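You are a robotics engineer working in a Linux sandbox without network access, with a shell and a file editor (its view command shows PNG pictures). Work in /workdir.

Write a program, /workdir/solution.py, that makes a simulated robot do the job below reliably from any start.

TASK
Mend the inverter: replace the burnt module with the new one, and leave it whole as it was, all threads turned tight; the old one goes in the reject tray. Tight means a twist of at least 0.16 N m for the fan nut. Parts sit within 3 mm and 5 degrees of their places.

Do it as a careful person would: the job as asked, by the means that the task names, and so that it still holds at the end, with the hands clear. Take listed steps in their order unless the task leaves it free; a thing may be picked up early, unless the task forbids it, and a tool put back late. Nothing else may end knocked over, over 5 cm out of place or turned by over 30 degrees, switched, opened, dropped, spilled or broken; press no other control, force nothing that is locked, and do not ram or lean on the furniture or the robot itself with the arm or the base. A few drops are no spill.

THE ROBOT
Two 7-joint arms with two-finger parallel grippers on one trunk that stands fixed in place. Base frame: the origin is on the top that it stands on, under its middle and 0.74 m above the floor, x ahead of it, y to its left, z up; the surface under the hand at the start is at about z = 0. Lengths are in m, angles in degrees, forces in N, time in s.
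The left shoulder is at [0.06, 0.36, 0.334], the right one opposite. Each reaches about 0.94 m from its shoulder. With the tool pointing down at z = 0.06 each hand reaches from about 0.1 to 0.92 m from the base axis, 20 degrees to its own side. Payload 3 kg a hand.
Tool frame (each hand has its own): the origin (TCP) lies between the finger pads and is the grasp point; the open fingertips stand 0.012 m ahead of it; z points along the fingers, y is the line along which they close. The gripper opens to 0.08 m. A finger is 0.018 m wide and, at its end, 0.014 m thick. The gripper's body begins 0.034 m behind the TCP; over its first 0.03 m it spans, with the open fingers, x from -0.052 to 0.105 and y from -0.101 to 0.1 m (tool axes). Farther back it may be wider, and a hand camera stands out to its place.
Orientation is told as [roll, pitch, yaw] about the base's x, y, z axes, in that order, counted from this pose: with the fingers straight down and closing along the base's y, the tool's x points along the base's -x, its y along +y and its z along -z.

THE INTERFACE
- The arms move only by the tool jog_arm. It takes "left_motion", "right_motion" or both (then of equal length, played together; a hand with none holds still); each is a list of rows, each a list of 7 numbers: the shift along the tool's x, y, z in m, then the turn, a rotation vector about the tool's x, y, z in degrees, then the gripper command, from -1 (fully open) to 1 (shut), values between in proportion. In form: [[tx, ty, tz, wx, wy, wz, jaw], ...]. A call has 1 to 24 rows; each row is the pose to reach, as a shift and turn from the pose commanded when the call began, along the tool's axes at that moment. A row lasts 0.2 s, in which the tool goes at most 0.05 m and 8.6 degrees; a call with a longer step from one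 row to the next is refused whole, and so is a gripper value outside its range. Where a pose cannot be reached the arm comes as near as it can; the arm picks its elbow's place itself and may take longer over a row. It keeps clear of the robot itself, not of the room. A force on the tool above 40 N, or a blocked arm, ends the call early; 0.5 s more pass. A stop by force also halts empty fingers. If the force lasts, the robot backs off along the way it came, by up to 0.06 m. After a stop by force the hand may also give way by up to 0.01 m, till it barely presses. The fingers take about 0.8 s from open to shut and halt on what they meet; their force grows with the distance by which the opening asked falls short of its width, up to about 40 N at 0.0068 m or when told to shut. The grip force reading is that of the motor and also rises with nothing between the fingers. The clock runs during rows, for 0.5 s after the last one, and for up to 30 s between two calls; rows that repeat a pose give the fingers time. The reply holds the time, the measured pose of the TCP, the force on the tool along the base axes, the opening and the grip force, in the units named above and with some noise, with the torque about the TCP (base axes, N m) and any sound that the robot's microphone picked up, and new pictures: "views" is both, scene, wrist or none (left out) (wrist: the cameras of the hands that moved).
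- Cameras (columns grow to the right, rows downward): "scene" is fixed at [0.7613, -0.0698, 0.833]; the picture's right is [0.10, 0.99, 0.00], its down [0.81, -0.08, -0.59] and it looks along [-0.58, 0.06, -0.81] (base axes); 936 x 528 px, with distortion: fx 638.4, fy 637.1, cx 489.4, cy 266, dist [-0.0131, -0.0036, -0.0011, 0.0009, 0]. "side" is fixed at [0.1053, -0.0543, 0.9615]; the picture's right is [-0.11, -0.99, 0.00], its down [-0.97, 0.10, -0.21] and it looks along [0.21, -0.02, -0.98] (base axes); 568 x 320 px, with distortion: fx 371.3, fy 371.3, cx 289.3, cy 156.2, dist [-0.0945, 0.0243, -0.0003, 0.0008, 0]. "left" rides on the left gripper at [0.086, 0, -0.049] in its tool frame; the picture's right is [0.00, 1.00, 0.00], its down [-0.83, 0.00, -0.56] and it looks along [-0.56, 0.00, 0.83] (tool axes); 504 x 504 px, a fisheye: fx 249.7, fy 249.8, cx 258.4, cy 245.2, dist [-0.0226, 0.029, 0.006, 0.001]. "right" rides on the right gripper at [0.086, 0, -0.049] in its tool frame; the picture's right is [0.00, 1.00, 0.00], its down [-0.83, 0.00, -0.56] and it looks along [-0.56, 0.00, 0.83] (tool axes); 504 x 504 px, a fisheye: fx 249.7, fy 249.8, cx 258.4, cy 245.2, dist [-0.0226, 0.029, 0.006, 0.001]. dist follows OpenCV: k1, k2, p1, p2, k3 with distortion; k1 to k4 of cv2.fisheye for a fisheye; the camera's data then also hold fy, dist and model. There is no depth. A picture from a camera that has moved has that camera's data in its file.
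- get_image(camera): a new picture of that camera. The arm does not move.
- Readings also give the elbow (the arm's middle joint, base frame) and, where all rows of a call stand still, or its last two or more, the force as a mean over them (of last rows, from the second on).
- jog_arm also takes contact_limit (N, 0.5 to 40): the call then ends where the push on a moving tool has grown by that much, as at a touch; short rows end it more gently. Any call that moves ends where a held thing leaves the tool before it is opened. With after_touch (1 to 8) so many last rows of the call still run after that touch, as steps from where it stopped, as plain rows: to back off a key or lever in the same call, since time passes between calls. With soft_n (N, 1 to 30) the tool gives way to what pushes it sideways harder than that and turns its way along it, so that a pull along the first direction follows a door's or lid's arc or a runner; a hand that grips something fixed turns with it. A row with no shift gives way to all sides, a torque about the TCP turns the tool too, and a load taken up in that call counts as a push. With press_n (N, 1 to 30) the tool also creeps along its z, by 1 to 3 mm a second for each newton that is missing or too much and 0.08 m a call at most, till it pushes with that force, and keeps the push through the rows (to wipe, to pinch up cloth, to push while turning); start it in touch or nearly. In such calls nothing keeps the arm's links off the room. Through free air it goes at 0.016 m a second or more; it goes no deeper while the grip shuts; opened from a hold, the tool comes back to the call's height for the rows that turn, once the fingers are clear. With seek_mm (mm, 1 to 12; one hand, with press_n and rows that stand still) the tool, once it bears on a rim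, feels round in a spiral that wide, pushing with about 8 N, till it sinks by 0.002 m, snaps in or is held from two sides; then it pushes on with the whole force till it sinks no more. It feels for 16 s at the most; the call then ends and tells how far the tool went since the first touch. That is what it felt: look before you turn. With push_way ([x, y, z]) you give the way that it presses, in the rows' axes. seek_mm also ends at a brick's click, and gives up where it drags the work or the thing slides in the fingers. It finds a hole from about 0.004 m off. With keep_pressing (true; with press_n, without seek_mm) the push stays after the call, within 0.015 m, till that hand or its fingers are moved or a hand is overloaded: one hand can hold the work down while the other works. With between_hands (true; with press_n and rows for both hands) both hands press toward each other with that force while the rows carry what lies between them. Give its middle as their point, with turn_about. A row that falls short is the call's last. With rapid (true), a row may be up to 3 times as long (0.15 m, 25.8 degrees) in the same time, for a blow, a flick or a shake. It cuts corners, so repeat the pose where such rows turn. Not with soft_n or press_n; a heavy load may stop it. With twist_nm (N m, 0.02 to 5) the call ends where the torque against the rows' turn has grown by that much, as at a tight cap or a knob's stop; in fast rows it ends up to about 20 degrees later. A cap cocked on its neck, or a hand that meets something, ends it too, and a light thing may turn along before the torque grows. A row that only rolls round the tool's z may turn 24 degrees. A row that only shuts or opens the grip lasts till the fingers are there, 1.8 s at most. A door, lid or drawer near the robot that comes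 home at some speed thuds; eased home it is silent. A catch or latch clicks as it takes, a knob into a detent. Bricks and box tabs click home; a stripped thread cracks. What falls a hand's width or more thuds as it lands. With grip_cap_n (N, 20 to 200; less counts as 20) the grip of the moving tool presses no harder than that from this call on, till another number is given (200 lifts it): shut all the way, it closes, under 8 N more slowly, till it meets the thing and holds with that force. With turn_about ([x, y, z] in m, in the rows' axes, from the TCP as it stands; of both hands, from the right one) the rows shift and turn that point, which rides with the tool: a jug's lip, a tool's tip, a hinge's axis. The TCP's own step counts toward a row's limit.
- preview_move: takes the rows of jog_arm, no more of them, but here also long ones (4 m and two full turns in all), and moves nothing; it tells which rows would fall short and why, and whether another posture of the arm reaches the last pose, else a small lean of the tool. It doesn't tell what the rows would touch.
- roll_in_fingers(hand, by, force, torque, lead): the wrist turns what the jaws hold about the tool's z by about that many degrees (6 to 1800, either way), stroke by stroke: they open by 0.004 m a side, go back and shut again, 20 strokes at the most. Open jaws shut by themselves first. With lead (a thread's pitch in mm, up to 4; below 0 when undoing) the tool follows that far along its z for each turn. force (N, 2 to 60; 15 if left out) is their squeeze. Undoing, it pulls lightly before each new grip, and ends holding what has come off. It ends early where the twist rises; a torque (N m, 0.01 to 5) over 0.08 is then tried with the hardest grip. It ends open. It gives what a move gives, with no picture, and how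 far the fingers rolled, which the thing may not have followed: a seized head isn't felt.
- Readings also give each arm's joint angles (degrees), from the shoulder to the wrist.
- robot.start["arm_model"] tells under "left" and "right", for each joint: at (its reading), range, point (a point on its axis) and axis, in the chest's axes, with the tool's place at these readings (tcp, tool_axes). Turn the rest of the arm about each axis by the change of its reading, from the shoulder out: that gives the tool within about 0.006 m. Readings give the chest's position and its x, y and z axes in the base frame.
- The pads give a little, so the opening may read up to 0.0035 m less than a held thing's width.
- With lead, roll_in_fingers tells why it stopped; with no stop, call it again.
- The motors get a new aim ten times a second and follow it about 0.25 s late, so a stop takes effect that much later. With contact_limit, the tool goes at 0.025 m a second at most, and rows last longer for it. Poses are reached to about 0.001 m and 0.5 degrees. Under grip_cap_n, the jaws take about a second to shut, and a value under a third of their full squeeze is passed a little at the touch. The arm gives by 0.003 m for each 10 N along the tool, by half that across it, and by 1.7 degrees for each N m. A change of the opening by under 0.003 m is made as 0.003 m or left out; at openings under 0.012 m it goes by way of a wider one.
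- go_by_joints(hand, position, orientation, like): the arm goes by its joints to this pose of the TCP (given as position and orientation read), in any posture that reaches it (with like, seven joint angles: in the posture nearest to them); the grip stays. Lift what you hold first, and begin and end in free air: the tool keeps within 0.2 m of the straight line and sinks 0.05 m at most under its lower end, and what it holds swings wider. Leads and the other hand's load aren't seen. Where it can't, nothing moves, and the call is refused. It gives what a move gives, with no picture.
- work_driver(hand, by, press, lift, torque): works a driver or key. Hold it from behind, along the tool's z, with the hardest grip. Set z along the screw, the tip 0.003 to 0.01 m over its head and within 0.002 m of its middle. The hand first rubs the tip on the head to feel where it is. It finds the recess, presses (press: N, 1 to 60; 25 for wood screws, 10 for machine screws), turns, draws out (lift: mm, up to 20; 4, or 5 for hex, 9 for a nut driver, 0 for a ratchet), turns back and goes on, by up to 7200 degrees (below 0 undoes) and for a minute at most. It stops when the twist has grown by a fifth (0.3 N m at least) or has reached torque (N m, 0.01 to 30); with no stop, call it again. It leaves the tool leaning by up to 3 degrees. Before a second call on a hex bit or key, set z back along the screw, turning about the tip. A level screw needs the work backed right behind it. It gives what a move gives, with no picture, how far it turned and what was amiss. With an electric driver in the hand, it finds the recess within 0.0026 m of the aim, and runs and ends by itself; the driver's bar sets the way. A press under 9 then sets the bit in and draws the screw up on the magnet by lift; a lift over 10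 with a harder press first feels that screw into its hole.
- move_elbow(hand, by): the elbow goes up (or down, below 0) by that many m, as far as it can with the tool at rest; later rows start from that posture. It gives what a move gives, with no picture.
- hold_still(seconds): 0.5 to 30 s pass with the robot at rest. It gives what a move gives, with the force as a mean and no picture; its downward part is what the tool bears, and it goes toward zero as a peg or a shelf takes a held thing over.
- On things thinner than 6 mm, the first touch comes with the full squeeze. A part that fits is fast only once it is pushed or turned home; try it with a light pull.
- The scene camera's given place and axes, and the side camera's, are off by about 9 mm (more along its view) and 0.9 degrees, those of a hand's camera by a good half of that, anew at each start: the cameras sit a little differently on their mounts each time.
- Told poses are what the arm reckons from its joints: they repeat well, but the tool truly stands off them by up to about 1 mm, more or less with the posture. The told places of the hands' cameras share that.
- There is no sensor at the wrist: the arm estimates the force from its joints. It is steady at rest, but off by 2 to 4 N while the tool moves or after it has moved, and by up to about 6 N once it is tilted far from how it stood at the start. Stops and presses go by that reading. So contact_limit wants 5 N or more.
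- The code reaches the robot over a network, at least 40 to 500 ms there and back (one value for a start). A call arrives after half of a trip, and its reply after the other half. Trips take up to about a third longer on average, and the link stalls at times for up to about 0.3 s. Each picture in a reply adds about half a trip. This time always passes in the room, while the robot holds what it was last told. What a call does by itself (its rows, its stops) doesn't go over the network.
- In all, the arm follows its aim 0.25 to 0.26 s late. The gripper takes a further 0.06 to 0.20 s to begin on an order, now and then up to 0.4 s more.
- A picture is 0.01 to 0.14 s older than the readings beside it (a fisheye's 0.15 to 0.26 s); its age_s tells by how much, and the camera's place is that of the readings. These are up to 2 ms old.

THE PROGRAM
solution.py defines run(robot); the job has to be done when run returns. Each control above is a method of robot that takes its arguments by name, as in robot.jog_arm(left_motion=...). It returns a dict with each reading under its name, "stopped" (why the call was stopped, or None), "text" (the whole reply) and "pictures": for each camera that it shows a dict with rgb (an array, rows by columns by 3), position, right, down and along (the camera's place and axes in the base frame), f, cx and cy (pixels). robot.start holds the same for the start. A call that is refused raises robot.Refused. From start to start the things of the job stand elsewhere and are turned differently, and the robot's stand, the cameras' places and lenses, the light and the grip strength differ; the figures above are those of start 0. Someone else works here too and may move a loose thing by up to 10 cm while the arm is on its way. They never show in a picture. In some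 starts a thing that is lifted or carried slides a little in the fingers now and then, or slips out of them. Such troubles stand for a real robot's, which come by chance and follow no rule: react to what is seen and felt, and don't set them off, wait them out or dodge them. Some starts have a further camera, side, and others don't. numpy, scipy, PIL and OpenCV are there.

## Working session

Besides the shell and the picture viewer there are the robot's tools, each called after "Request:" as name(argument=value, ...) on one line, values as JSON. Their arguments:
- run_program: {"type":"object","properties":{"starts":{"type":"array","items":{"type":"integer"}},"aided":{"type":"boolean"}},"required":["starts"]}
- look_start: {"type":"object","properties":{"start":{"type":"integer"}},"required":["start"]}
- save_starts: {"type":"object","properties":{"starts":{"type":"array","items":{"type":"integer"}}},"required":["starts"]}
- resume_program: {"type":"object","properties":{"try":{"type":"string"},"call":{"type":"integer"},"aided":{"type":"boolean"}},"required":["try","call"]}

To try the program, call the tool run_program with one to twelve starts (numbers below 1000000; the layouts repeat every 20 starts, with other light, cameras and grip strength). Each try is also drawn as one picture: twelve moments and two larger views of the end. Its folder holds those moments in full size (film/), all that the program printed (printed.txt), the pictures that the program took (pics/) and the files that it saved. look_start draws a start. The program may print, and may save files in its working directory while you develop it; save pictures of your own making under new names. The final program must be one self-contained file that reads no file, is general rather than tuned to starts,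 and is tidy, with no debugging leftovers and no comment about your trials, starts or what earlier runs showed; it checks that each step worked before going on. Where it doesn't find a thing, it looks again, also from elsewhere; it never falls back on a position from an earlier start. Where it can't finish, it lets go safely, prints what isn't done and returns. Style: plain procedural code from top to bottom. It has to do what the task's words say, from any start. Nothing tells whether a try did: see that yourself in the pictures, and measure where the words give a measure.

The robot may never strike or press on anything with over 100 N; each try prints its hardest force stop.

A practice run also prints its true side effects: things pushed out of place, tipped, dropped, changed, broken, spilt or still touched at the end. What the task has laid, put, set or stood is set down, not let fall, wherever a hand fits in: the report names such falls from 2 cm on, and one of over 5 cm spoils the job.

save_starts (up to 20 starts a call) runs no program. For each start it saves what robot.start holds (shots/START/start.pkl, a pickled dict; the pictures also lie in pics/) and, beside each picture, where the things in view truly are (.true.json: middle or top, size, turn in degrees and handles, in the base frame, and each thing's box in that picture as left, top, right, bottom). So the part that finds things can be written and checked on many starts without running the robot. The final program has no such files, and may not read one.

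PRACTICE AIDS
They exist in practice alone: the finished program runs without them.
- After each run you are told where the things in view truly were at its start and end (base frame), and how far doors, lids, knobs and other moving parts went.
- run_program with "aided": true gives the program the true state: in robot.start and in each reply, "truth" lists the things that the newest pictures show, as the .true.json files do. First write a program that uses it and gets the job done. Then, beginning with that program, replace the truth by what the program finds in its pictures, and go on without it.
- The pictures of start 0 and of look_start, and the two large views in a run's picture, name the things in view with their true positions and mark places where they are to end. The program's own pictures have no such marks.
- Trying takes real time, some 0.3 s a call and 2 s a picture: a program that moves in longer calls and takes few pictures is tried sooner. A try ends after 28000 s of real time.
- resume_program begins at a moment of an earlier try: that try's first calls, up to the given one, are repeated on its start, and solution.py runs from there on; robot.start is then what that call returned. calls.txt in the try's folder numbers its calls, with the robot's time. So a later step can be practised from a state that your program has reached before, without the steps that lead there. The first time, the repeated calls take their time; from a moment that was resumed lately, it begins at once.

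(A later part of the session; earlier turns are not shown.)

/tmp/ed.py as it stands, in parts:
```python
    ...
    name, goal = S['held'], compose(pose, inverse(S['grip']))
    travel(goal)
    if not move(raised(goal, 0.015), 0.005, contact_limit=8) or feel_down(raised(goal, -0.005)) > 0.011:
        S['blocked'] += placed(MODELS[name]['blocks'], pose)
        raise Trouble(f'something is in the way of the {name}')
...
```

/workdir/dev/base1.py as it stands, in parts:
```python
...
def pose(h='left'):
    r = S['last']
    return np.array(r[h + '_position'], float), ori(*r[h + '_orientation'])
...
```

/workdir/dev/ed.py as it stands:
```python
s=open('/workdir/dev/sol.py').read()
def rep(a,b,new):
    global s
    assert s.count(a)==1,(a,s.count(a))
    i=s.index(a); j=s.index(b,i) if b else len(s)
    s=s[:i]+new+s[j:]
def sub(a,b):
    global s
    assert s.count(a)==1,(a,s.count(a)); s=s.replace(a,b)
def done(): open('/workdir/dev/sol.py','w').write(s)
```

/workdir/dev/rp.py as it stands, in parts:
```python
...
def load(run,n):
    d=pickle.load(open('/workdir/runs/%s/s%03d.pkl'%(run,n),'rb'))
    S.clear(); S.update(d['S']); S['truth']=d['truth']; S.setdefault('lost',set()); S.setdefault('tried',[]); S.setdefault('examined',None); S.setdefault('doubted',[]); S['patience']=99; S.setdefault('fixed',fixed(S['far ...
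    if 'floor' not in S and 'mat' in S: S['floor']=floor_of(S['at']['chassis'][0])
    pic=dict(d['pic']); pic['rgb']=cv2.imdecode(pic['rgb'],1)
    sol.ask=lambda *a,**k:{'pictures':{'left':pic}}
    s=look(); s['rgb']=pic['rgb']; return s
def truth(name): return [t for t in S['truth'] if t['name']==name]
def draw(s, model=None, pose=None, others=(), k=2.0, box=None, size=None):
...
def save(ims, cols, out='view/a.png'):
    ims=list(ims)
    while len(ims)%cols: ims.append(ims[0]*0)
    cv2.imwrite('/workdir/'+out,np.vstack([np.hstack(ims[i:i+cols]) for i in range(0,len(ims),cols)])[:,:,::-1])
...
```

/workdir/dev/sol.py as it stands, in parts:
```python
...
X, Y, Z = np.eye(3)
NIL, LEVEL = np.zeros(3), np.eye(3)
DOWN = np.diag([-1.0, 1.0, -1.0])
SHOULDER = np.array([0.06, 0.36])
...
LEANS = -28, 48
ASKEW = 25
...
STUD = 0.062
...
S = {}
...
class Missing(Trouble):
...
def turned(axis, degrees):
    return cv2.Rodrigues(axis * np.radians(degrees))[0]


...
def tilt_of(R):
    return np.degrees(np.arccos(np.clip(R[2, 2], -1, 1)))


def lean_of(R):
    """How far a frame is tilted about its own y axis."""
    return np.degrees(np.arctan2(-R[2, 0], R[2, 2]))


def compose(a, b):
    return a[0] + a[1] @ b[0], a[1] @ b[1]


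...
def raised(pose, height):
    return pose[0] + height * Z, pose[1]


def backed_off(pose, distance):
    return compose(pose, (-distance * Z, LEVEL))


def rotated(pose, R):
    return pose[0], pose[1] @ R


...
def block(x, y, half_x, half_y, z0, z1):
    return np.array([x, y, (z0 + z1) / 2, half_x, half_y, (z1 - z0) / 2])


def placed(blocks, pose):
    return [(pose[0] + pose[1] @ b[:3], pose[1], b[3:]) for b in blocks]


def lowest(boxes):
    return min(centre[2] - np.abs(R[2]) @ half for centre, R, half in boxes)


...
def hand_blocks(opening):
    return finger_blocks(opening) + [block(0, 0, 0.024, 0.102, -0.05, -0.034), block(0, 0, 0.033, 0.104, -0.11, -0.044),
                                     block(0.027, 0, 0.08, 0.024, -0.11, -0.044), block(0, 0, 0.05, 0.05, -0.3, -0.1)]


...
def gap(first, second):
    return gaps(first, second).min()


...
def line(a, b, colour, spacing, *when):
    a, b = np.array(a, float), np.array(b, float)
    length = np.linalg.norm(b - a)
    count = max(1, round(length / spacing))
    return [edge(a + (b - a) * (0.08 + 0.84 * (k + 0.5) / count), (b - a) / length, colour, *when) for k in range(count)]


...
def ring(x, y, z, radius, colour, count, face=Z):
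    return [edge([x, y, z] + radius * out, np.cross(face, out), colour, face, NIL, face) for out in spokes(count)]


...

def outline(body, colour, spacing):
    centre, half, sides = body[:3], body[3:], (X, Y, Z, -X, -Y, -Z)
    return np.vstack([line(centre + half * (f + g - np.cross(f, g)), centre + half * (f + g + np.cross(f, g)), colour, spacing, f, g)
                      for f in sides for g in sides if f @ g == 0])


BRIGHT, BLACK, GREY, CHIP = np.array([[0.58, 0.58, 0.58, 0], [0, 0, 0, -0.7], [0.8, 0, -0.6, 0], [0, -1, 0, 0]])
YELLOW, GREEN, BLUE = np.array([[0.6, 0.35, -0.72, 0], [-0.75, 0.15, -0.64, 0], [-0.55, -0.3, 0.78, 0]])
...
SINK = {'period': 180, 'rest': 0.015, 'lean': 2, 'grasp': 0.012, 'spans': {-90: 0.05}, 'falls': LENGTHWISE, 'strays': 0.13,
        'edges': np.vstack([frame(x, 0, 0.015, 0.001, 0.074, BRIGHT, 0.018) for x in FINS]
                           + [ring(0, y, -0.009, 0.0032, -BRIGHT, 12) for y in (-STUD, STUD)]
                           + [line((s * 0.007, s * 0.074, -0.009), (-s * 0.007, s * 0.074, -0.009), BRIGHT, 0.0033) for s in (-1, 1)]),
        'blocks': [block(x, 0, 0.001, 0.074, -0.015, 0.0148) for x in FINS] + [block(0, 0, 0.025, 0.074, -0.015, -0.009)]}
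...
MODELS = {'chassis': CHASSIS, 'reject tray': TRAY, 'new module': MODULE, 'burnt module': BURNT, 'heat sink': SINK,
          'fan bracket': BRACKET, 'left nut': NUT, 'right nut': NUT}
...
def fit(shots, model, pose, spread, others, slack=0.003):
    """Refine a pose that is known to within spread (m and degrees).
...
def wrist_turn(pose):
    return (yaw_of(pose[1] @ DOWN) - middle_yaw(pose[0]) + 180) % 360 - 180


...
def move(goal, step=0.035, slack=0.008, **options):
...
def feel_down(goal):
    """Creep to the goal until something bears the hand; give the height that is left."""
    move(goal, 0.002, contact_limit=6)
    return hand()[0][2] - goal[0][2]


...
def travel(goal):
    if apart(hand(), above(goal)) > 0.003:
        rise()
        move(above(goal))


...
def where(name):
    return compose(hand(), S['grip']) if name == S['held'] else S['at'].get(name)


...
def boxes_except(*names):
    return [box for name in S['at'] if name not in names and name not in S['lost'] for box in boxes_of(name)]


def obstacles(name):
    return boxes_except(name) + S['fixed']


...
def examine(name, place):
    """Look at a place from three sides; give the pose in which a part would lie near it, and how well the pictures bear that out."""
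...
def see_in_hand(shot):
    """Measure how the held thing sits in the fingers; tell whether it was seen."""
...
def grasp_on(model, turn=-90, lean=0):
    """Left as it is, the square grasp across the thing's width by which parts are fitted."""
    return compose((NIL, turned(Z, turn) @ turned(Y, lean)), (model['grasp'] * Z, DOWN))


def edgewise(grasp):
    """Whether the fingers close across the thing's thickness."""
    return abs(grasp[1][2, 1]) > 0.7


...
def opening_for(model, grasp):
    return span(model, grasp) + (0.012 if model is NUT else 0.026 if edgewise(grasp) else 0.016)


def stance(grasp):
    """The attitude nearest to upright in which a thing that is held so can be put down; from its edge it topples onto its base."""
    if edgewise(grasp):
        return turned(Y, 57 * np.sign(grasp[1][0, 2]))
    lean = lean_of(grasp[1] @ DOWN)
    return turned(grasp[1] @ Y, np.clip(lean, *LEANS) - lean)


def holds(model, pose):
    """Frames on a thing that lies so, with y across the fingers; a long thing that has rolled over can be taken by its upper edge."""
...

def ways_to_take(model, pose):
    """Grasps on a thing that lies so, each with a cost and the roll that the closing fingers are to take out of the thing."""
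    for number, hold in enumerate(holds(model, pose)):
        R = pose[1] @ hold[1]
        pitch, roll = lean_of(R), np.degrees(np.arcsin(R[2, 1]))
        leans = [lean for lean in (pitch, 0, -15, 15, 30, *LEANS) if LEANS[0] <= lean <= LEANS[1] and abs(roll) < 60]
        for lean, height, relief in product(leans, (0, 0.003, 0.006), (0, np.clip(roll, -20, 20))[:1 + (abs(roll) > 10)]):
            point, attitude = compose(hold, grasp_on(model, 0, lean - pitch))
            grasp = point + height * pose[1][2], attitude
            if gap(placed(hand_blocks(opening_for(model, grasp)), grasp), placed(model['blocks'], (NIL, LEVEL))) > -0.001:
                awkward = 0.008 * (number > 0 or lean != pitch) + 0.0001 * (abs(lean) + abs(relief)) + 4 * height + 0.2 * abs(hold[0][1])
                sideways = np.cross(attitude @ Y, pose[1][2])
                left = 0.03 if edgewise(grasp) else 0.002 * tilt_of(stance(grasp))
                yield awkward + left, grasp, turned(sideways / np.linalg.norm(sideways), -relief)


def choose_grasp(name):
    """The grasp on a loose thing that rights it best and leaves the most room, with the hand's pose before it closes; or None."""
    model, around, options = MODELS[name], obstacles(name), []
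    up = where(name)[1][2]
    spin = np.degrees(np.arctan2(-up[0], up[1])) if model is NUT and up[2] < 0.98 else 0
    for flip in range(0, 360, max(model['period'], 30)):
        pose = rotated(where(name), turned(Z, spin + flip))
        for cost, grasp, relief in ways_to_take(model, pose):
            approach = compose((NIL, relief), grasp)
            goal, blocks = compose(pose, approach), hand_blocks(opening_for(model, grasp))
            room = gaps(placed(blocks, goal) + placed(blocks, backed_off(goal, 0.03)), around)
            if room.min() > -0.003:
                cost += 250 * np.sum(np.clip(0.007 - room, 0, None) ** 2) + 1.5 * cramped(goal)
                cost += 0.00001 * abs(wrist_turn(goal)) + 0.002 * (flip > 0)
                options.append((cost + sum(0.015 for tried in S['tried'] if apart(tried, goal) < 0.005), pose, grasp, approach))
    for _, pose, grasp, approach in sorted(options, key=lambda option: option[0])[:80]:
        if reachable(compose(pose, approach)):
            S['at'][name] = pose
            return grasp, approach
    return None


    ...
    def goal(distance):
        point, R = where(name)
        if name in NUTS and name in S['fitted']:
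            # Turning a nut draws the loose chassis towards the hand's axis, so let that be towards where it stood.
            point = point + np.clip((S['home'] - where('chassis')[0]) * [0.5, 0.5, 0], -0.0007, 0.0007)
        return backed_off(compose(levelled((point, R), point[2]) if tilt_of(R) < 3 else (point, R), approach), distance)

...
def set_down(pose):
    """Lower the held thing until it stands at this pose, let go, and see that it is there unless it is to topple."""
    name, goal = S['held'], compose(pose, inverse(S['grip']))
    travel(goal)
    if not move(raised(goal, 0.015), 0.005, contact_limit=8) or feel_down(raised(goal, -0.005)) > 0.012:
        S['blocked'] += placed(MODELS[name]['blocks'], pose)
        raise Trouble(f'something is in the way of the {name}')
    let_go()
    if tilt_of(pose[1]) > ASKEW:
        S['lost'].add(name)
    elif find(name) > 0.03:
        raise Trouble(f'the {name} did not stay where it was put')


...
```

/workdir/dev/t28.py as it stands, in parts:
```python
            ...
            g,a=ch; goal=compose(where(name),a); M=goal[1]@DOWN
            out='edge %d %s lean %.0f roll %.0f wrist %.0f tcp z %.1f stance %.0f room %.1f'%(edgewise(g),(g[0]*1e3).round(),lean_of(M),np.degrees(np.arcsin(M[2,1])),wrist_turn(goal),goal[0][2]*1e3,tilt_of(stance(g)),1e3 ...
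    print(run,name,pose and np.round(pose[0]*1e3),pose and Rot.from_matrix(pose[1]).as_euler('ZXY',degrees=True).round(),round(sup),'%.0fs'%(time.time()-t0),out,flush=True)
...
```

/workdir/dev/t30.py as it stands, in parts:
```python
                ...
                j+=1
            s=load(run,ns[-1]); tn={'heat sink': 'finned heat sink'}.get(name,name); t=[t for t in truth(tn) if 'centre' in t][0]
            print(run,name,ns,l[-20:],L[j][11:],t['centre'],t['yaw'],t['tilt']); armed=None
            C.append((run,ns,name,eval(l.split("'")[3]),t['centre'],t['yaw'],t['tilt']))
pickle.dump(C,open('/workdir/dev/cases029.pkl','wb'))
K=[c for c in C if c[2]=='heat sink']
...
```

View /workdir/view/a.png

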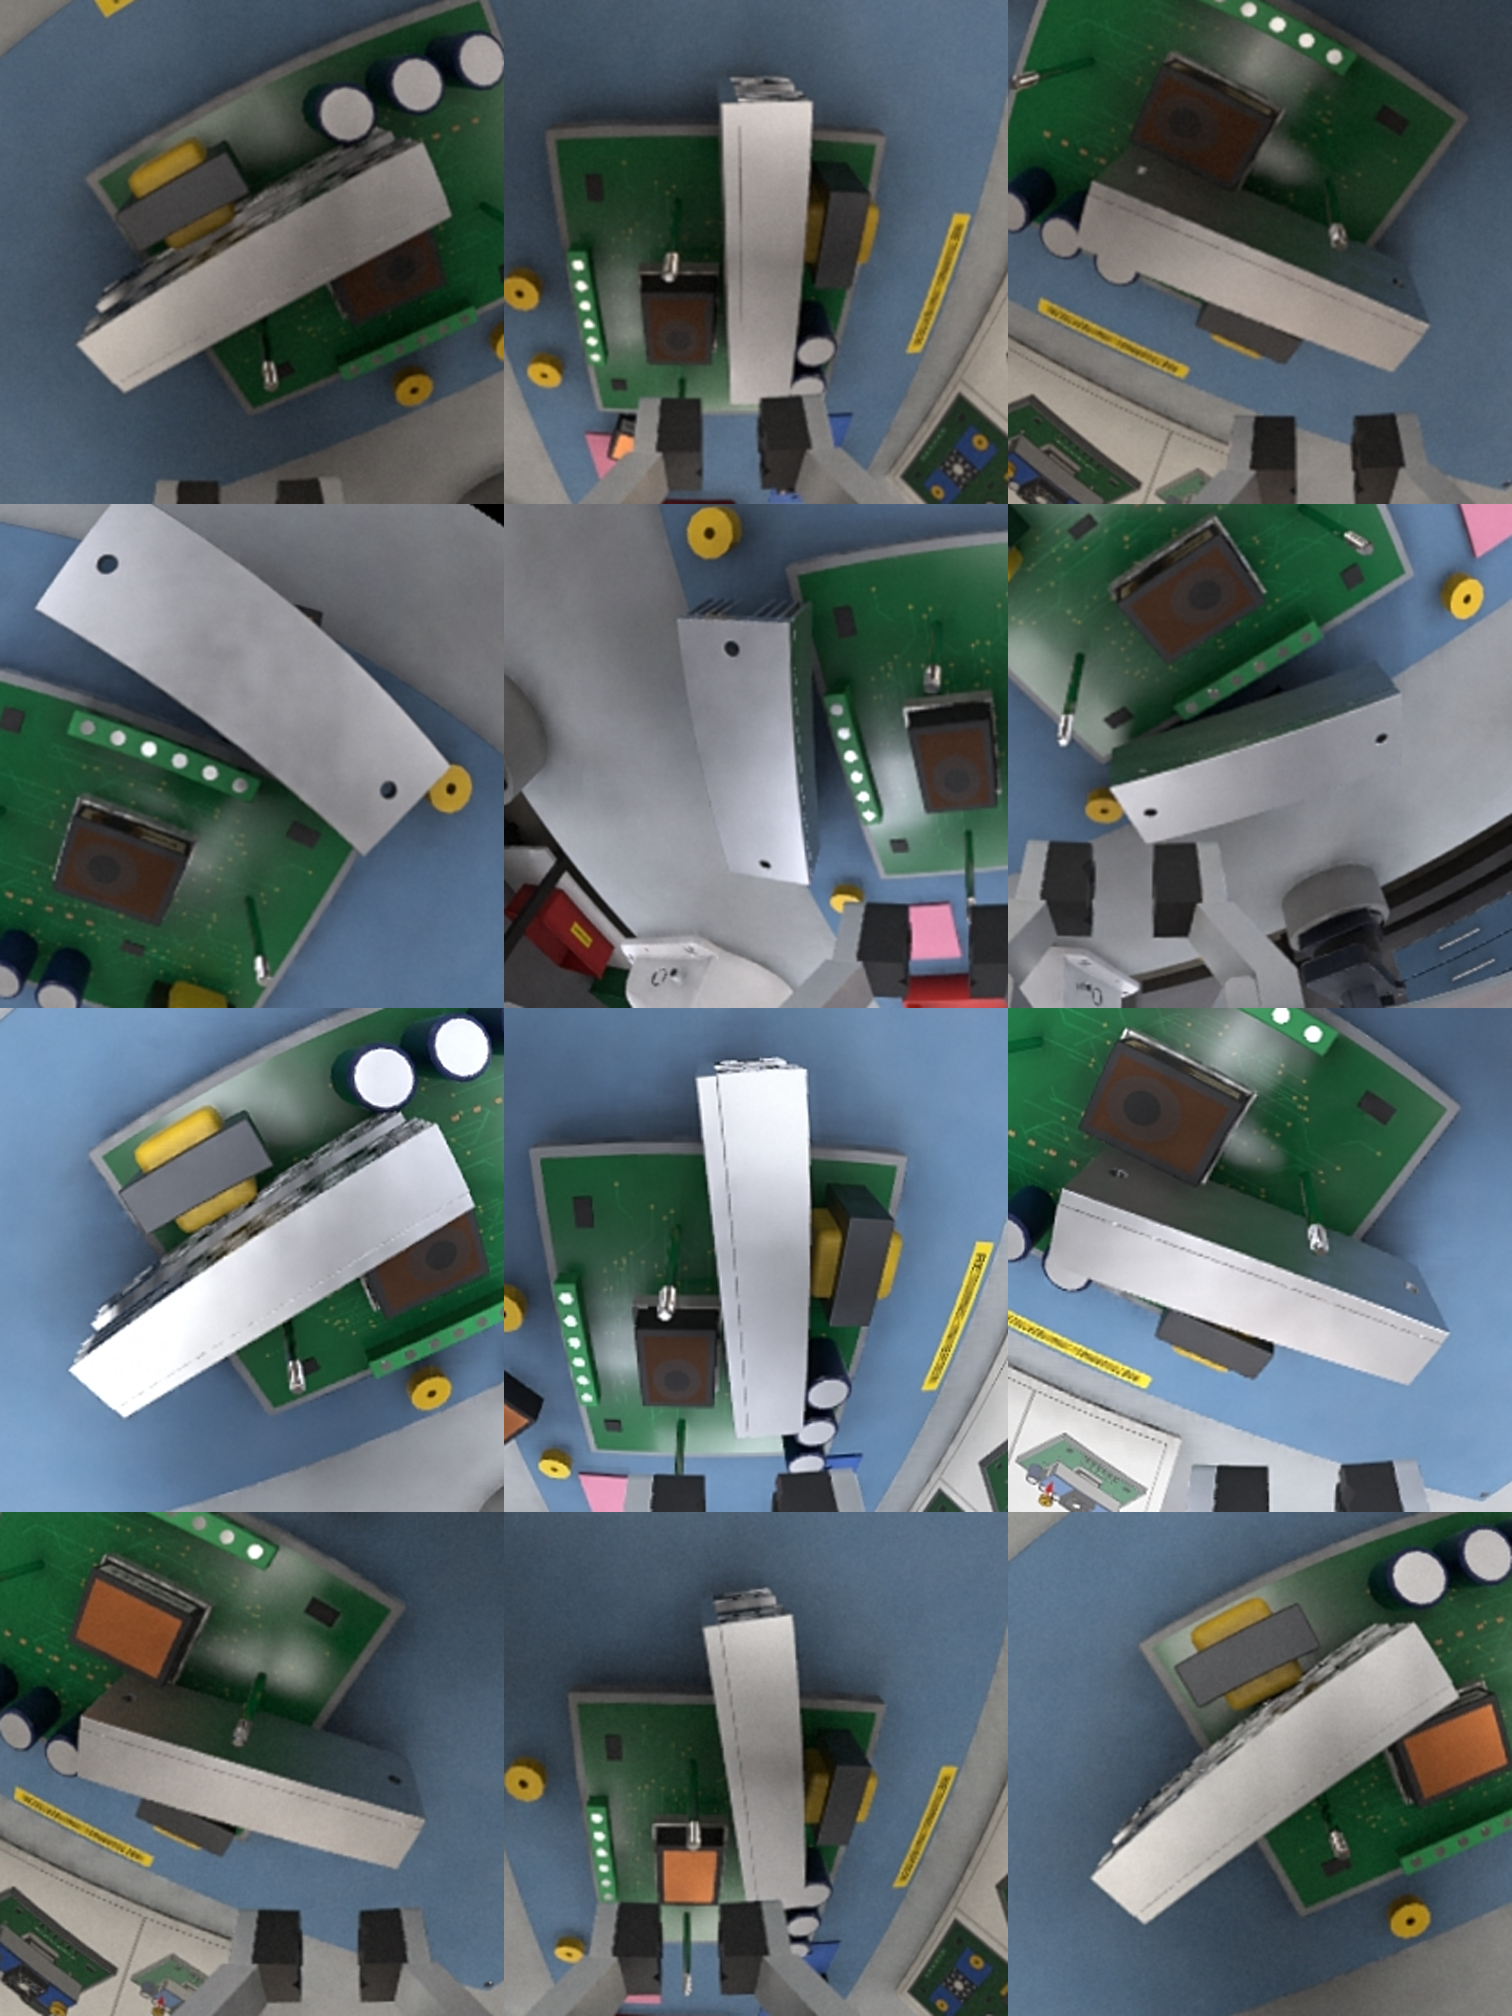

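```bash
cd /workdir/dev; cat > e1.py <<'E'
from ed import *
rep("def outline(body, colour, spacing):", "BRIGHT, BLACK, GREY", '''def border(body, f, g, *rest):
    """The edge of a block between its faces f and g, with face f on its left."""
    return line(*(body[:3] + body[3:] * (f + g + end * np.cross(f, g)) for end in (-1, 1)), *rest)


def outline(body, colour, spacing):
    return np.vstack([border(body, f, g, colour, spacing, f, g) for f in SIDES for g in SIDES if f @ g == 0])


def panel(body, f, colour, spacing):
    """The rim of a block's face, which shows when that face is turned up to the light."""
    return np.vstack([border(body, f, g, colour, spacing, f, NIL, f) for g in SIDES if f @ g == 0])


''')
sub("NIL, LEVEL = np.zeros(3), np.eye(3)\n", "SIDES = X, Y, Z, -X, -Y, -Z\nNIL, LEVEL = np.zeros(3), np.eye(3)\n")
sub("""                           + [ring(0, y, -0.009, 0.0032, -BRIGHT, 12) for y in (-STUD, STUD)]
""", """                           + [panel(block(0, 0, 0.025, 0.074, -0.015, 0.015), f, BRIGHT, 0.005) for f in (X, -X, -Z)]
                           + [ring(0, y, -0.012 + 0.003 * side, 0.0032, -BRIGHT, 12, side * Z) for y in (-STUD, STUD) for side in (-1, 1)]
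""")
done()
E
python e1.py
cat > t31.py <<'E'
from rp import *
sol.straighten=lambda:None
C=[c for c in pickle.load(open('cases029.pkl','rb')) if c[2]=='heat sink']
ims=[]
for run,ns,name,place,tc,ty,tt in [C[int(k)] for k in sys.argv[1]]:
    shots=[load(run,n) for n in ns]; it=iter(shots); sol.look_from=lambda v:next(it)
    t0=time.time(); pose,sup=examine(name,np.array(place))
    out=''
    if pose:
        ims+=[draw(s,MODELS[name],pose,boxes_except(name),size=280,k=1.8) for s in shots]
        S['at'][name]=pose; S['lost'].discard(name); S['tried']=[]; pickle.dump(dict(S),open('/tmp/S_%s.pkl'%(run),'wb'))
        out='err %s tilt %.0f/%d up %s'%(np.round((pose[0]-tc)*1e3),tilt_of(pose[1]),tt,pose[1][:,2].round(2))
        flip=fit(shots,MODELS[name],rotated(pose,turned(X,180)),np.array([0.005, 0.005, 0.005, 15, 15, 15]),boxes_except(name),.006)
        out+=' flipped %.0f'%(flip[2]/3)
        ch=choose_grasp(name)
        if ch:
            g,a=ch; goal=compose(where(name),a); M=goal[1]@DOWN
            out+=' edge %d %s lean %.0f roll %.0f wrist %.0f tcp z %.1f stance %.0f room %.1f'%(edgewise(g),(g[0]*1e3).round(),lean_of(M),np.degrees(np.arcsin(M[2,1])),wrist_turn(goal),goal[0][2]*1e3,tilt_of(stance(g)),1e3*gap(placed(hand_blocks(opening_for(MODELS[name],g)),goal),obstacles(name)))
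    print(run,round(sup),'%.0fs'%(time.time()-t0),out,flush=True)
save(ims,3,sys.argv[2])
E
export OMP_NUM_THREADS=1 OPENBLAS_NUM_THREADS=1
(python t31.py 0123 view/a.png > /tmp/o1 2>&1 &  python t31.py 4567 view/b.png > /tmp/o2 2>&1; wait); cat /tmp/o1 /tmp/o2
```

```text
029_start0 130 18s err [ 1.  0. -0.] tilt 90/90 up [1.   0.07 0.01] flipped 119 edge 1 [-17.  58.  -0.] lean 0 roll 0 wrist -4 tcp z 64.1 stance 57 room 11.3
029_start1 13 18s err [ 44. -40. -38.] tilt 112/180 up [ 0.93 -0.05 -0.37] flipped -16
029_start4 145 19s err [ 1. -0. -0.] tilt 90/90 up [0.99 0.12 0.  ] flipped 104 edge 1 [-17.  40.  -0.] lean -0 roll 0 wrist 0 tcp z 63.9 stance 57 room 8.5
029_start5 146 20s err [1. 0. 0.] tilt 89/90 up [0.98 0.21 0.02] flipped 102 edge 1 [-17.  40.  -0.] lean -0 roll 1 wrist 5 tcp z 64.1 stance 57 room 21.8
029_start7 0 21s 
029_start8 256 23s err [0. 0. 1.] tilt 43/43 up [0.62 0.29 0.73] flipped 99 edge 1 [-16. -44.  -0.] lean 0 roll 27 wrist 32 tcp z 92.8 stance 57 room 16.2
029_start15 176 23s err [ 1. -0.  1.] tilt 135/134 up [ 0.71  0.04 -0.7 ] flipped 4 edge 1 [-20.   6.  -4.] lean -28 roll -25 wrist 11 tcp z 77.4 stance 57 room -1.5
029_start17 120 25s err [-0. -0. -0.] tilt 90/90 up [1.   0.07 0.  ] flipped 84 edge 1 [-17.   3.  -0.] lean -15 roll 0 wrist 19 tcp z 63.5 stance 57 room -0.2
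```

```bash
cd /workdir/dev; cat > t32.py <<'E'
from rp import *
for name in ('heat sink','fan bracket'):
    model=MODELS[name]; pose=(NIL,turned(Y,90))
    for hold in list(holds(model,pose))[len(model['spans']):]:
        out=[]
        for rel in (-30,-15,0,15,30,45):
            g=compose(hold,grasp_on(model,0,rel)); st=(NIL,stance(g))
            out.append(round(1e3*(lowest(placed(hand_blocks(opening_for(model,g)),compose(st,g)))-lowest(placed(model['blocks'],st)))))
        print(name,hold[0],out)
E
python t32.py; grep -n "DROP" ../runs/029_start8/log.txt; awk '/DROP/{f=1} f' ../runs/029_start8/log.txt | grep -v preview | head -90 | cut -c1-220
```

```text
heat sink [-5.e-03  0.e+00 -1.e-04] [1, 6, 8, 6, 1, -10]
heat sink [-5.e-03  4.e-02 -1.e-04] [1, 6, 8, 6, 1, -10]
heat sink [-5.e-03 -4.e-02 -1.e-04] [1, 6, 8, 6, 1, -10]
heat sink [-5.0e-03  5.8e-02 -1.0e-04] [1, 6, 8, 6, 1, -10]
heat sink [-5.0e-03 -5.8e-02 -1.0e-04] [1, 6, 8, 6, 1, -10]
fan bracket [-0.0085  0.     -0.0005] [-2, 6, 8, 6, -2, -12]
fan bracket [-0.0085  0.04   -0.0075] [-6, 3, 8, 3, -6, -16]
fan bracket [-0.0085 -0.04   -0.0075] [-6, 3, 8, 3, -6, -16]
fan bracket [-0.0085  0.058  -0.0075] [-6, 3, 8, 3, -6, -16]
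fan bracket [-0.0085 -0.058  -0.0075] [-6, 3, 8, 3, -6, -16]
245:DROP heat sink row 0
DROP heat sink row 0
!! lay_aside the heat sink has slipped out of the fingers
!! take_off the heat sink has slipped out of the fingers
>> withdraw []
169 t328 jog n1 [302.0, 127.4, 140.6] [0.1, -0.2, -67.2] F[-0.3, 0.8, 0.2] T0.0 w13.9 0.0 [35,-13,10,168,6,25,-27] 
>> take_off ['heat sink']
>> search ['heat sink']
>> examine ['heat sink', '[0.2702, 0.0728]']
171 t331 jog n13 [270.0, 72.6, 159.3] [0.0, 0.0, 21.2] F[0.7, 2.7, -0.2] T-0.02 w13.9 0.1 [28,-15,29,164,14,30,65] 
  shot 20
174 t336 jog n18 [270.3, 72.4, 159.9] [-0.1, 0.2, -98.8] F[-0.6, 1.5, -0.9] T0.15 w13.9 0.0 [45,-13,10,164,5,30,-48] 
  shot 21
177 t340 jog n18 [270.3, 73.1, 160.6] [0.2, 0.0, 141.1] F[0.1, 0.1, -1.3] T0.09 w13.9 0.1 [61,-14,-8,164,-4,30,-163] 
  shot 22
<< examine [285.1, 108.3, 66.7] y6.7 t43.1 | 193.0 58.3s
<< search True 58.3s
  found [285.1, 108.3, 66.7] y6.7 t43.1 err [0.1, 0.3, 0.7] yaw 11.0 tilt 43
>> choose_grasp ['heat sink']
<< choose_grasp [-16.4, -43.7, -0.1] y108.1 t90.0 | [-14.8, -43.2, 9.9] y108.1 t110.0 0.7s
  grasp [288.4, 69.7, 92.7] lean 0 roll 27 wrist 32 rel -27 stance 57
>> choose_grasp ['heat sink']
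<< choose_grasp [-16.4, -43.7, -0.1] y108.1 t90.0 | [-14.8, -43.2, 9.9] y108.1 t110.0 0.6s
  grasp [288.4, 69.7, 92.7] lean 0 roll 27 wrist 32 rel -27 stance 57
181 t377 jog n22 [276.5, 64.8, 139.3] [27.1, -0.1, -64.8] F[0.0, 0.4, -0.8] T0.14 w55.5 0.1 [-12,-29,84,164,6,23,0] 
  shot 23
183 t379 jog n5 [275.6, 63.3, 119.7] [26.7, 0.2, -65.5] F[0.7, 0.6, 0.7] T0.32 w55.5 0.1 [-20,-28,92,163,4,19,2] 
  shot 24
185 t380 jog n2 [275.7, 64.4, 119.6] [27.0, -0.1, -65.0] F[0.4, 0.6, 0.5] T0.21 w55.5 0.1 [-19,-28,92,163,4,19,2] 
186 t381 jog n2 [276.7, 63.9, 119.6] [26.7, 0.2, -65.0] F[0.0, 0.8, 0.5] T0.06 w55.5 0.0 [-20,-28,92,163,4,20,2] 
187 t382 jog n2 [275.8, 64.1, 119.4] [27.1, -0.1, -65.5] F[0.9, 0.1, -0.2] T0.15 w55.5 0.0 [-20,-28,92,163,4,19,2] 
188 t384 jog n4 [279.6, 65.6, 110.6] [26.5, 0.0, -65.2] F[0.8, -0.1, 0.0] T0.19 w55.5 0.0 [-24,-28,96,163,4,17,2] 
189 t385 jog n12 [281.0, 65.5, 106.0] [26.4, 0.0, -65.2] F[-0.6, 0.7, 1.2] T0.11 w55.5 0.8 [-27,-28,98,163,4,16,3] ["stopped in row 5 (left hand): the force on the tool changed by as much as was asked; the commanded pose
!! take_off the fingers met something beside the heat sink
>> withdraw []
190 t386 jog n1 [282.3, 66.5, 106.2] [26.4, 0.0, -65.2] F[0.1, -0.2, -0.2] T0.13 w69.4 0.0 [-27,-28,98,163,4,16,2] 
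191 t388 jog n3 [273.4, 63.0, 124.2] [26.4, 0.0, -65.2] F[1.2, 0.8, -1.4] T0.07 w69.4 0.0 [-17,-28,89,163,4,20,2] 
192 t389 jog n3 [273.5, 62.8, 145.3] [26.4, 0.0, -65.2] F[0.9, 0.3, -2.0] T-0.15 w69.4 0.1 [-9,-29,80,164,5,24,0] 
>> take_off ['heat sink']
>> search ['heat sink']
>> examine ['heat sink', '[0.2851, 0.1083]']
193 t390 jog n5 [299.7, 62.3, 180.0] [0.2, -0.1, -65.2] F[-0.8, -0.1, -1.2] T0.07 w69.4 0.0 [8,-17,46,158,21,36,-29] 
194 t393 go_ n0 [300.0, 62.7, 180.0] [0.2, -0.4, -65.1] F[-0.3, 0.1, 0.3] T0.09 w69.4 0.0 [50,-13,1,159,0,33,-14] 
196 t396 jog n14 [286.7, 106.7, 160.3] [0.1, 0.1, 26.7] F[0.2, -0.5, -0.1] T0.17 w69.4 0.0 [35,-17,15,166,9,30,69] 
  shot 25
199 t401 jog n17 [286.5, 106.8, 160.3] [0.1, 0.3, -93.2] F[-0.5, -0.6, -1.3] T-0.12 w69.4 0.0 [54,-16,-7,167,-4,30,-42] 
  shot 26
202 t405 jog n17 [286.5, 106.8, 159.5] [0.1, -0.1, 146.9] F[-0.2, -0.6, -0.9] T-0.12 w69.4 0.1 [72,-18,-28,166,-16,30,-154] 
  shot 27
<< examine [285.6, 108.7, 66.1] y6.4 t42.1 | 202.3333 56.9s
<< search True 57.0s
  found [285.6, 108.7, 66.1] y6.4 t42.1 err [0.6, -0.3, 0.1] yaw 10.0 tilt 42
>> choose_grasp ['heat sink']
<< choose_grasp [-15.1, -46.4, -0.1] y122.4 t90.0 | [-13.5, -45.9, 9.6] y128.7 t109.3 0.5s
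  grasp [289.4, 66.9, 91.1] lean 15 roll 28 wrist 35 rel -13 stance 57
>> choose_grasp ['heat sink']
<< choose_grasp [-15.1, -46.4, -0.1] y122.4 t90.0 | [-13.5, -45.9, 9.6] y128.7 t109.3 0.7s
  grasp [289.4, 66.9, 91.1] lean 15 roll 28 wrist 35 rel -13 stance 57
206 t442 jog n22 [280.7, 53.6, 147.8] [28.8, 13.1, -58.9] F[0.2, 0.1, -0.7] T-0.14 w55.5 0.0 [23,0,41,150,-36,52,29] 
  shot 28
208 t444 jog n8 [280.2, 54.5, 117.1] [28.8, 13.1, -59.0] F[-0.2, -0.4, -0.2] T0.2 w55.5 0.1 [23,6,40,149,-43,51,36] 
  shot 29
210 t446 jog n4 [282.2, 57.8, 108.8] [28.6, 13.1, -59.1] F[-2.3, -1.8, 1.6] T0.09 w55.8 0.8 [23,8,39,149,-45,50,37] 
211 t447 jog n12 [281.9, 58.4, 107.5] [28.3, 13.2, -59.4] F[-1.3, -0.5, 0.2] T0.1 w55.5 0.0 [23,8,39,149,-45,50,37] ["stopped in row 4 (left hand): the force on the tool changed by as much as was asked; the commanded pos
!! take_off the fingers met something beside the heat sink
>> withdraw []
212 t448 jog n1 [283.0, 58.7, 107.5] [28.7, 13.5, -59.3] F[-1.1, -0.7, -0.6] T0.04 w69.8 0.0 [23,8,39,149,-45,50,37] 
213 t450 jog n3 [276.2, 50.2, 124.5] [28.7, 13.5, -59.3] F[0.1, 0.7, -2.3] T0.2 w69.8 0.1 [24,5,40,148,-41,52,34] 
214 t451 jog n3 [275.7, 50.3, 147.4] [28.7, 13.6, -59.3] F[0.3, -0.3, -2.1] T-0.03 w69.8 0.0 [24,0,41,149,-35,53,29] 
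>> take_off ['heat sink']
>> search ['heat sink']
>> examine ['heat sink', '[0.2856, 0.1087]']
215 t453 jog n6 [300.6, 50.5, 180.7] [0.1, -0.4, -62.9] F[-0.1, 0.2, -0.3] T-0.01 w69.8 0.1 [29,-12,25,157,9,34,-17] 
216 t454 go_ n0 [300.2, 49.9, 179.8] [0.1, -0.4, -62.9] F[0.6, 0.5, 1.1] T0.29 w69.8 0.1 [49,-11,4,157,1,33,-12] 
218 t458 jog n13 [286.6, 107.5, 160.0] [-0.1, 0.1, 26.9] F[0.0, -0.3, 0.6] T0.16 w69.8 0.1 [37,-17,13,167,8,30,70] 
  shot 30
221 t462 jog n17 [287.4, 107.3, 159.8] [-0.1, 0.1, -93.2] F[-1.1, 0.7, -0.6] T-0.01 w69.8 0.2 [56,-16,-9,167,-5,30,-42] 
  shot 31
224 t467 jog n17 [287.2, 106.5, 160.2] [0.0, 0.3, 146.8] F[-0.2, 1.0, 0.5] T0.08 w69.8 0.1 [73,-18,-29,166,-17,30,-153] 
  shot 32
<< examine [285.5, 109.5, 66.1] y5.4 t40.1 | 209.0 3.7s
<< search True 3.7s
  found [285.5, 109.5, 66.1] y5.4 t40.1 err [0.5, 0.5, 0.1] yaw 9.0 tilt 41
>> choose_grasp ['heat sink']
<< choose_grasp [-16.5, -43.5, -0.1] y107.2 t90.0 | [-14.8, -43.0, 9.7] y107.2 t110.0 0.7s
  grasp [286.3, 70.1, 90.8] lean 0 roll 30 wrist 30 rel -28 stance 57
>> choose_grasp ['heat sink']
<< choose_grasp [-16.5, -43.5, -0.1] y107.2 t90.0 | [-14.8, -43.0, 9.7] y107.2 t110.0 0.6s
  grasp [286.3, 70.1, 90.8] lean 0 roll 30 wrist 30 rel -28 stance 57
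228 t477 jog n21 [272.4, 64.6, 147.4] [30.1, 0.3, -67.3] F[0.8, -0.3, -1.3] T-0.01 w55.5 0.0 [-5,-24,73,164,-17,25,15] 
  shot 33
```

```bash
cd /workdir/dev; awk '/DROP/{f=1} f' ../runs/029_start8/log.txt | grep -v preview | sed -n '118,190p' | cut -c1-200
```

```text
<< choose_grasp [-15.3, -46.2, -0.1] y120.9 t90.0 | [-13.7, -45.7, 9.3] y127.2 t109.3 0.6s
  grasp [286.6, 67.4, 89.4] lean 15 roll 31 wrist 32 rel -14 stance 57
250 t512 jog n22 [276.1, 54.7, 150.5] [32.2, 12.8, -60.9] F[0.8, 0.2, -1.6] T0.17 w55.8 0.1 [5,-1,61,150,-38,53,31] 
  shot 38
252 t515 jog n9 [275.4, 54.8, 114.0] [31.9, 13.1, -61.1] F[0.6, 0.3, -1.1] T0.0 w55.8 0.1 [7,10,57,149,-51,55,41] 
  shot 39
254 t517 jog n4 [279.1, 59.0, 106.2] [31.5, 12.8, -61.6] F[-1.0, -0.7, -1.1] T0.02 w55.8 0.0 [7,12,56,149,-53,54,42] 
255 t520 jog n12 [286.7, 66.8, 89.9] [31.9, 12.8, -61.1] F[-0.6, -0.5, -0.6] T0.13 w55.8 0.0 [6,16,54,149,-59,55,46] 
256 t522 jog n1 [286.1, 67.6, 89.3] [32.1, 12.5, -60.7] F[-3.1, -0.5, -1.0] T0.31 w33.8 40.8 [7,16,54,149,-59,55,47] 
257 t525 jog n11 [276.0, 55.2, 114.2] [32.4, 12.5, -61.0] F[3.5, 2.5, -2.8] T-0.18 w29.8 40.7 [6,10,59,149,-52,55,42] 
258 t526 jog n5 [275.3, 54.4, 179.4] [32.2, 12.4, -60.7] F[1.2, 0.0, -5.6] T-0.03 w29.8 40.8 [7,-11,60,151,-28,52,22] 
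>> lay_aside []
>> free_spot ['heat sink']
<< free_spot [370.0, 280.0, 37.2] y0.0 t57.0 1.7s
260 t530 jog n7 [362.6, 234.3, 152.6] [36.8, 25.9, -72.2] F[-0.2, -0.7, -4.9] T0.22 w29.8 40.6 [-4,-17,44,167,-59,38,9] 
  shot 40
  inhand heat sink False [0.0, 0.0, 0.0, 0.0] slide [0.1, 31.8, -24.8] [-24.2, 87.6, -24.2] [371.0, 280.5, 140.0] y0.0 t57.4 err [-4.0, -0.5, 7.0] yaw -4.0 tilt 57
>> free_spot ['heat sink']
<< free_spot [370.0, 280.0, 37.2] y0.0 t57.0 0.1s
>> set_down ['[370.0, 280.0, 37.2] y0.0 t57.0']
263 t535 jog n19 [361.5, 233.5, 65.0] [37.2, 25.5, -72.0] F[-0.7, -0.2, -3.8] T0.14 w29.8 39.7 [-9,13,45,160,-88,52,36] ["stopped in row 19 (left hand): the force on the tool changed by as much as was
!! set_down something is in the way of the heat sink
!! lay_aside something is in the way of the heat sink
!! take_off something is in the way of the heat sink
>> withdraw []
264 t540 jog n19 [361.6, 233.6, 152.0] [37.2, 25.5, -72.1] F[0.3, 0.1, -5.6] T-0.2 w29.8 40.2 [-4,-17,44,167,-60,38,10] 
>> lay_aside []
>> free_spot ['heat sink']
!! free_spot there is no free spot for the heat sink
!! lay_aside there is no free spot for the heat sink
!! withdraw there is no free spot for the heat sink
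>> withdraw []
467 t580 jog n2 [361.6, 233.5, 151.9] [37.2, 25.5, -72.1] F[0.1, 0.0, -5.7] T-0.2 w29.8 40.7 [-4,-17,44,167,-60,38,10] 
>> lay_aside []
>> free_spot ['heat sink']
!! free_spot there is no free spot for the heat sink
!! lay_aside there is no free spot for the heat sink
!! withdraw there is no free spot for the heat sink
>> put_down_here []
670 t620 jog n24 [362.2, 233.4, 79.9] [37.2, 25.4, -72.1] F[0.4, -0.4, -3.0] T0.13 w29.8 40.7 [-9,8,46,161,-84,49,33] 
671 t622 jog n24 [360.8, 233.7, 62.4] [37.6, 25.9, -72.0] F[0.7, -1.1, -4.9] T0.12 w29.8 40.1 [-8,14,44,160,-88,53,37] ["stopped in row 9 (left hand): the force on the tool changed by as much as was a
672 t624 jog n1 [360.9, 233.5, 62.6] [37.3, 25.5, -72.1] F[0.7, -0.7, -2.2] T-0.02 w44.0 0.5 [-8,13,44,160,-89,53,37] 
673 t625 jog n4 [351.9, 223.3, 76.4] [37.3, 25.5, -72.1] F[1.3, 0.5, -2.5] T-0.07 w44.0 0.0 [-7,9,46,161,-83,51,35] 
674 t627 jog n5 [351.8, 223.1, 152.0] [37.3, 25.5, -72.1] F[0.4, -0.4, -4.0] T-0.01 w44.0 0.0 [1,-16,42,167,-58,40,11] 
>> take_off ['heat sink']
>> search ['heat sink']
>> examine ['heat sink', '[0.3695, 0.2799]']
675 t629 jog n7 [352.0, 222.7, 179.7] [0.0, -0.2, -81.1] F[-0.3, -0.6, -2.1] T-0.01 w44.0 0.2 [28,-24,-4,169,-2,34,-54] 
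676 t630 go_ n0 [351.9, 222.8, 179.6] [0.0, -0.1, -81.0] F[-0.6, -0.4, -1.8] T0.0 w44.0 0.0 [26,-24,0,169,0,34,-56] 
678 t634 jog n15 [388.2, 270.1, 159.9] [0.1, 0.0, 179.4] F[-1.7, -0.3, 0.5] T0.05 w44.0 0.0 [38,-18,-26,166,-15,30,-155] 
  shot 41
681 t638 jog n18 [387.1, 269.4, 160.5] [-0.1, -0.2, -60.2] F[-1.2, 1.1, -0.3] T0.16 w44.0 0.0 [19,-16,-4,167,-2,30,-44] 
  shot 42
684 t643 jog n17 [387.7, 269.4, 159.7] [0.3, -0.1, 59.3] F[-0.7, 0.2, -0.3] T-0.14 w44.0 0.1 [0,-17,18,166,10,30,68] 
  shot 43
<< examine None | 0 26.0s
>> examine ['heat sink', '[0.2495, 0.2799]']
687 t670 jog n3 [373.3, 227.4, 160.1] [-0.1, -0.4, 52.4] F[0.6, 0.5, -0.4] T-0.01 w44.0 0.0 [5,-17,21,167,11,30,68] 
  shot 44
690 t675 jog n18 [372.8, 227.4, 159.7] [-0.3, -0.1, -68.2] F[0.0, 0.2, -0.8] T0.24 w44.0 0.0 [24,-16,-1,167,0,30,-45] 
  shot 45
693 t680 jog n17 [373.6, 228.2, 160.1] [-0.1, 0.1, 172.3] F[-0.5, 0.1, -0.5] T0.19 w44.0 0.1 [42,-17,-22,166,-13,30,-156] 
  shot 46
<< examine [179.2, 224.1, 56.0] y178.4 t148.6 | 18.3333 34.4s
>> examine ['heat sink', '[0.3695, 0.1599]']
696 t711 jog n4 [349.5, 159.9, 160.1] [0.1, 0.1, 160.2] F[0.2, 2.1, -1.1] T0.25 w44.0 0.1 [51,-15,-18,165,-9,30,-159] 
  shot 47
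699 t716 jog n18 [350.4, 159.8, 160.1] [0.0, -0.1, -79.4] F[-1.3, 0.3, 0.3] T0.03 w44.0 0.2 [33,-14,2,164,1,30,-46] 
  shot 48
702 t721 jog n17 [350.5, 159.7, 159.7] [0.1, -0.2, 40.5] F[-0.3, -0.4, -0.9] T0.05 w44.0 0.1 [15,-15,22,164,11,30,68] 
  shot 49
<< examine None | 0 41.1s
>> examine ['heat sink', '[0.3695, 0.3999]']
```

```bash
cd /workdir/dev; cat > e1.py <<'E'
from ed import *
rep("def ways_to_take(model, pose):", "def choose_grasp(name):", '''def ways_to_take(model, pose):
    """Grasps on a thing that lies so, each with a cost and the hand's pose before the closing fingers roll the thing into it."""
    for number, hold in enumerate(holds(model, pose)):
        R = pose[1] @ hold[1]
        pitch, roll = lean_of(R), np.degrees(np.arcsin(R[2, 1]))
        leans = [lean for lean in (pitch, 0, -15, 15, 30, *LEANS) if LEANS[0] <= lean <= LEANS[1] and abs(roll) < 60]
        for lean, height, relief in product(leans, (0, 0.003, 0.006), (0, np.clip(roll, -20, 20))[:1 + (abs(roll) > 10)]):
            point, attitude = compose(hold, grasp_on(model, 0, lean - pitch))
            grasp = point + height * pose[1][2], attitude
            if gap(placed(hand_blocks(opening_for(model, grasp)), grasp), placed(model['blocks'], (NIL, LEVEL))) > -0.001:
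                awkward = 0.008 * (number > 0 or lean != pitch) + 0.0001 * (abs(lean) + abs(relief)) + 4 * height + 0.2 * abs(hold[0][1])
                left = 0.03 + 0.0004 * abs(lean - pitch) if edgewise(grasp) else 0.002 * tilt_of(stance(grasp))
                sideways, pivot = np.cross(attitude @ Y, pose[1][2]), point if edgewise(grasp) else NIL
                roll_back = turned(sideways / np.linalg.norm(sideways), -relief)
                yield awkward + left, grasp, compose((pivot - roll_back @ pivot, roll_back), grasp)


''')
sub("""        for cost, grasp, relief in ways_to_take(model, pose):
            approach = compose((NIL, relief), grasp)
""", """        for cost, grasp, approach in ways_to_take(model, pose):
""")
sub("""    travel(goal)
    if not move(raised(goal, 0.015), 0.005, contact_limit=8) or feel_down(raised(goal, -0.005)) > 0.012:
""", """    topples = tilt_of(pose[1]) > ASKEW
    early = 0.025 if topples else 0.012
    travel(goal)
    if not move(raised(goal, early + 0.003), 0.005, contact_limit=8) or feel_down(raised(goal, -0.005)) > early:
""")
sub("""    if tilt_of(pose[1]) > ASKEW:
        S['lost'].add(name)
""", """    if topples:
        S['lost'].add(name)
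""")
done()
E
python e1.py
cat > t33.py <<'E'
from rp import *
s=load('029_start8',40); print(where('heat sink'),truth('finned heat sink')); print(see_in_hand(s),Q, where('heat sink'))
save([draw(s,SINK,where('heat sink'))],1)
for st in (0,4,5,8,15,17):
    S.update(pickle.load(open('/tmp/S_029_start%d.pkl'%st,'rb'))); name='heat sink'
    g,a=choose_grasp(name); goal=compose(where(name),a); M=goal[1]@DOWN
    B=placed(SINK['blocks'],(NIL,LEVEL)); hb=hand_blocks(opening_for(SINK,g))
    print(st,' edge %d %s lean %.0f roll %.0f wrist %.0f tcp z %.1f stance %.0f room %.1f'%(edgewise(g),(g[0]*1e3).round(),lean_of(M),np.degrees(np.arcsin(M[2,1])),wrist_turn(goal),goal[0][2]*1e3,tilt_of(stance(g)),1e3*gap(placed(hb,goal),obstacles(name))),'self',[round(1e3*gap(placed(hb,backed_off(a,d)),B),1) for d in (0,.01,.02)],'rel',np.degrees(np.arcsin(g[1][1,2])).round())
E
python t33.py
```

```text
(array([0.37102019, 0.28050796, 0.13999536]), array([[ 0.53887013,  0.00201174,  0.84238645],
       [ 0.00306566,  0.99998584, -0.00434919],
       [-0.84238327,  0.00492612,  0.53885634]])) [{'name': 'finned heat sink', 'centre': [0.375, 0.281, 0.133], 'size': [0.148, 0.05, 0.03], 'yaw': -94.0, 'tilt': 57, 'foot_top_z': [0.096, 0.17]}]
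True [0.41, 0.42, 0.28, 0.47, 0.09, 0.42, 0.09] (array([0.37587742, 0.2799314 , 0.14163852]), array([[ 5.33111133e-01,  4.92571815e-04,  8.46045080e-01],
       [ 5.01394165e-03,  9.99980430e-01, -3.74158583e-03],
       [-8.46030366e-01,  6.23670172e-03,  5.33098230e-01]]))
0  edge 1 [-17.  58.  -0.] lean 0 roll 0 wrist -4 tcp z 64.1 stance 57 room 11.3 self [np.float64(12.0), np.float64(12.0), np.float64(12.0)] rel 0.0
4  edge 1 [-17.  40.  -0.] lean 0 roll 0 wrist 0 tcp z 63.9 stance 57 room 8.5 self [np.float64(12.0), np.float64(12.0), np.float64(12.0)] rel 0.0
5  edge 1 [-17.  40.  -0.] lean -0 roll 1 wrist 5 tcp z 64.1 stance 57 room 21.7 self [np.float64(12.0), np.float64(12.0), np.float64(12.0)] rel 0.0
8  edge 1 [-17. -58.  -0.] lean -18 roll 27 wrist 30 tcp z 90.1 stance 57 room 11.3 self [np.float64(4.7), np.float64(8.0), np.float64(8.6)] rel 0.0
15  edge 1 [-20.   6.  -4.] lean -28 roll -25 wrist 10 tcp z 74.4 stance 57 room -2.3 self [np.float64(-8.4), np.float64(1.6), np.float64(4.6)] rel -30.0
17  edge 1 [-17.  -0.  -0.] lean 0 roll 0 wrist 19 tcp z 63.9 stance 57 room -1.4 self [np.float64(12.0), np.float64(12.0), np.float64(12.0)] rel 0.0
```

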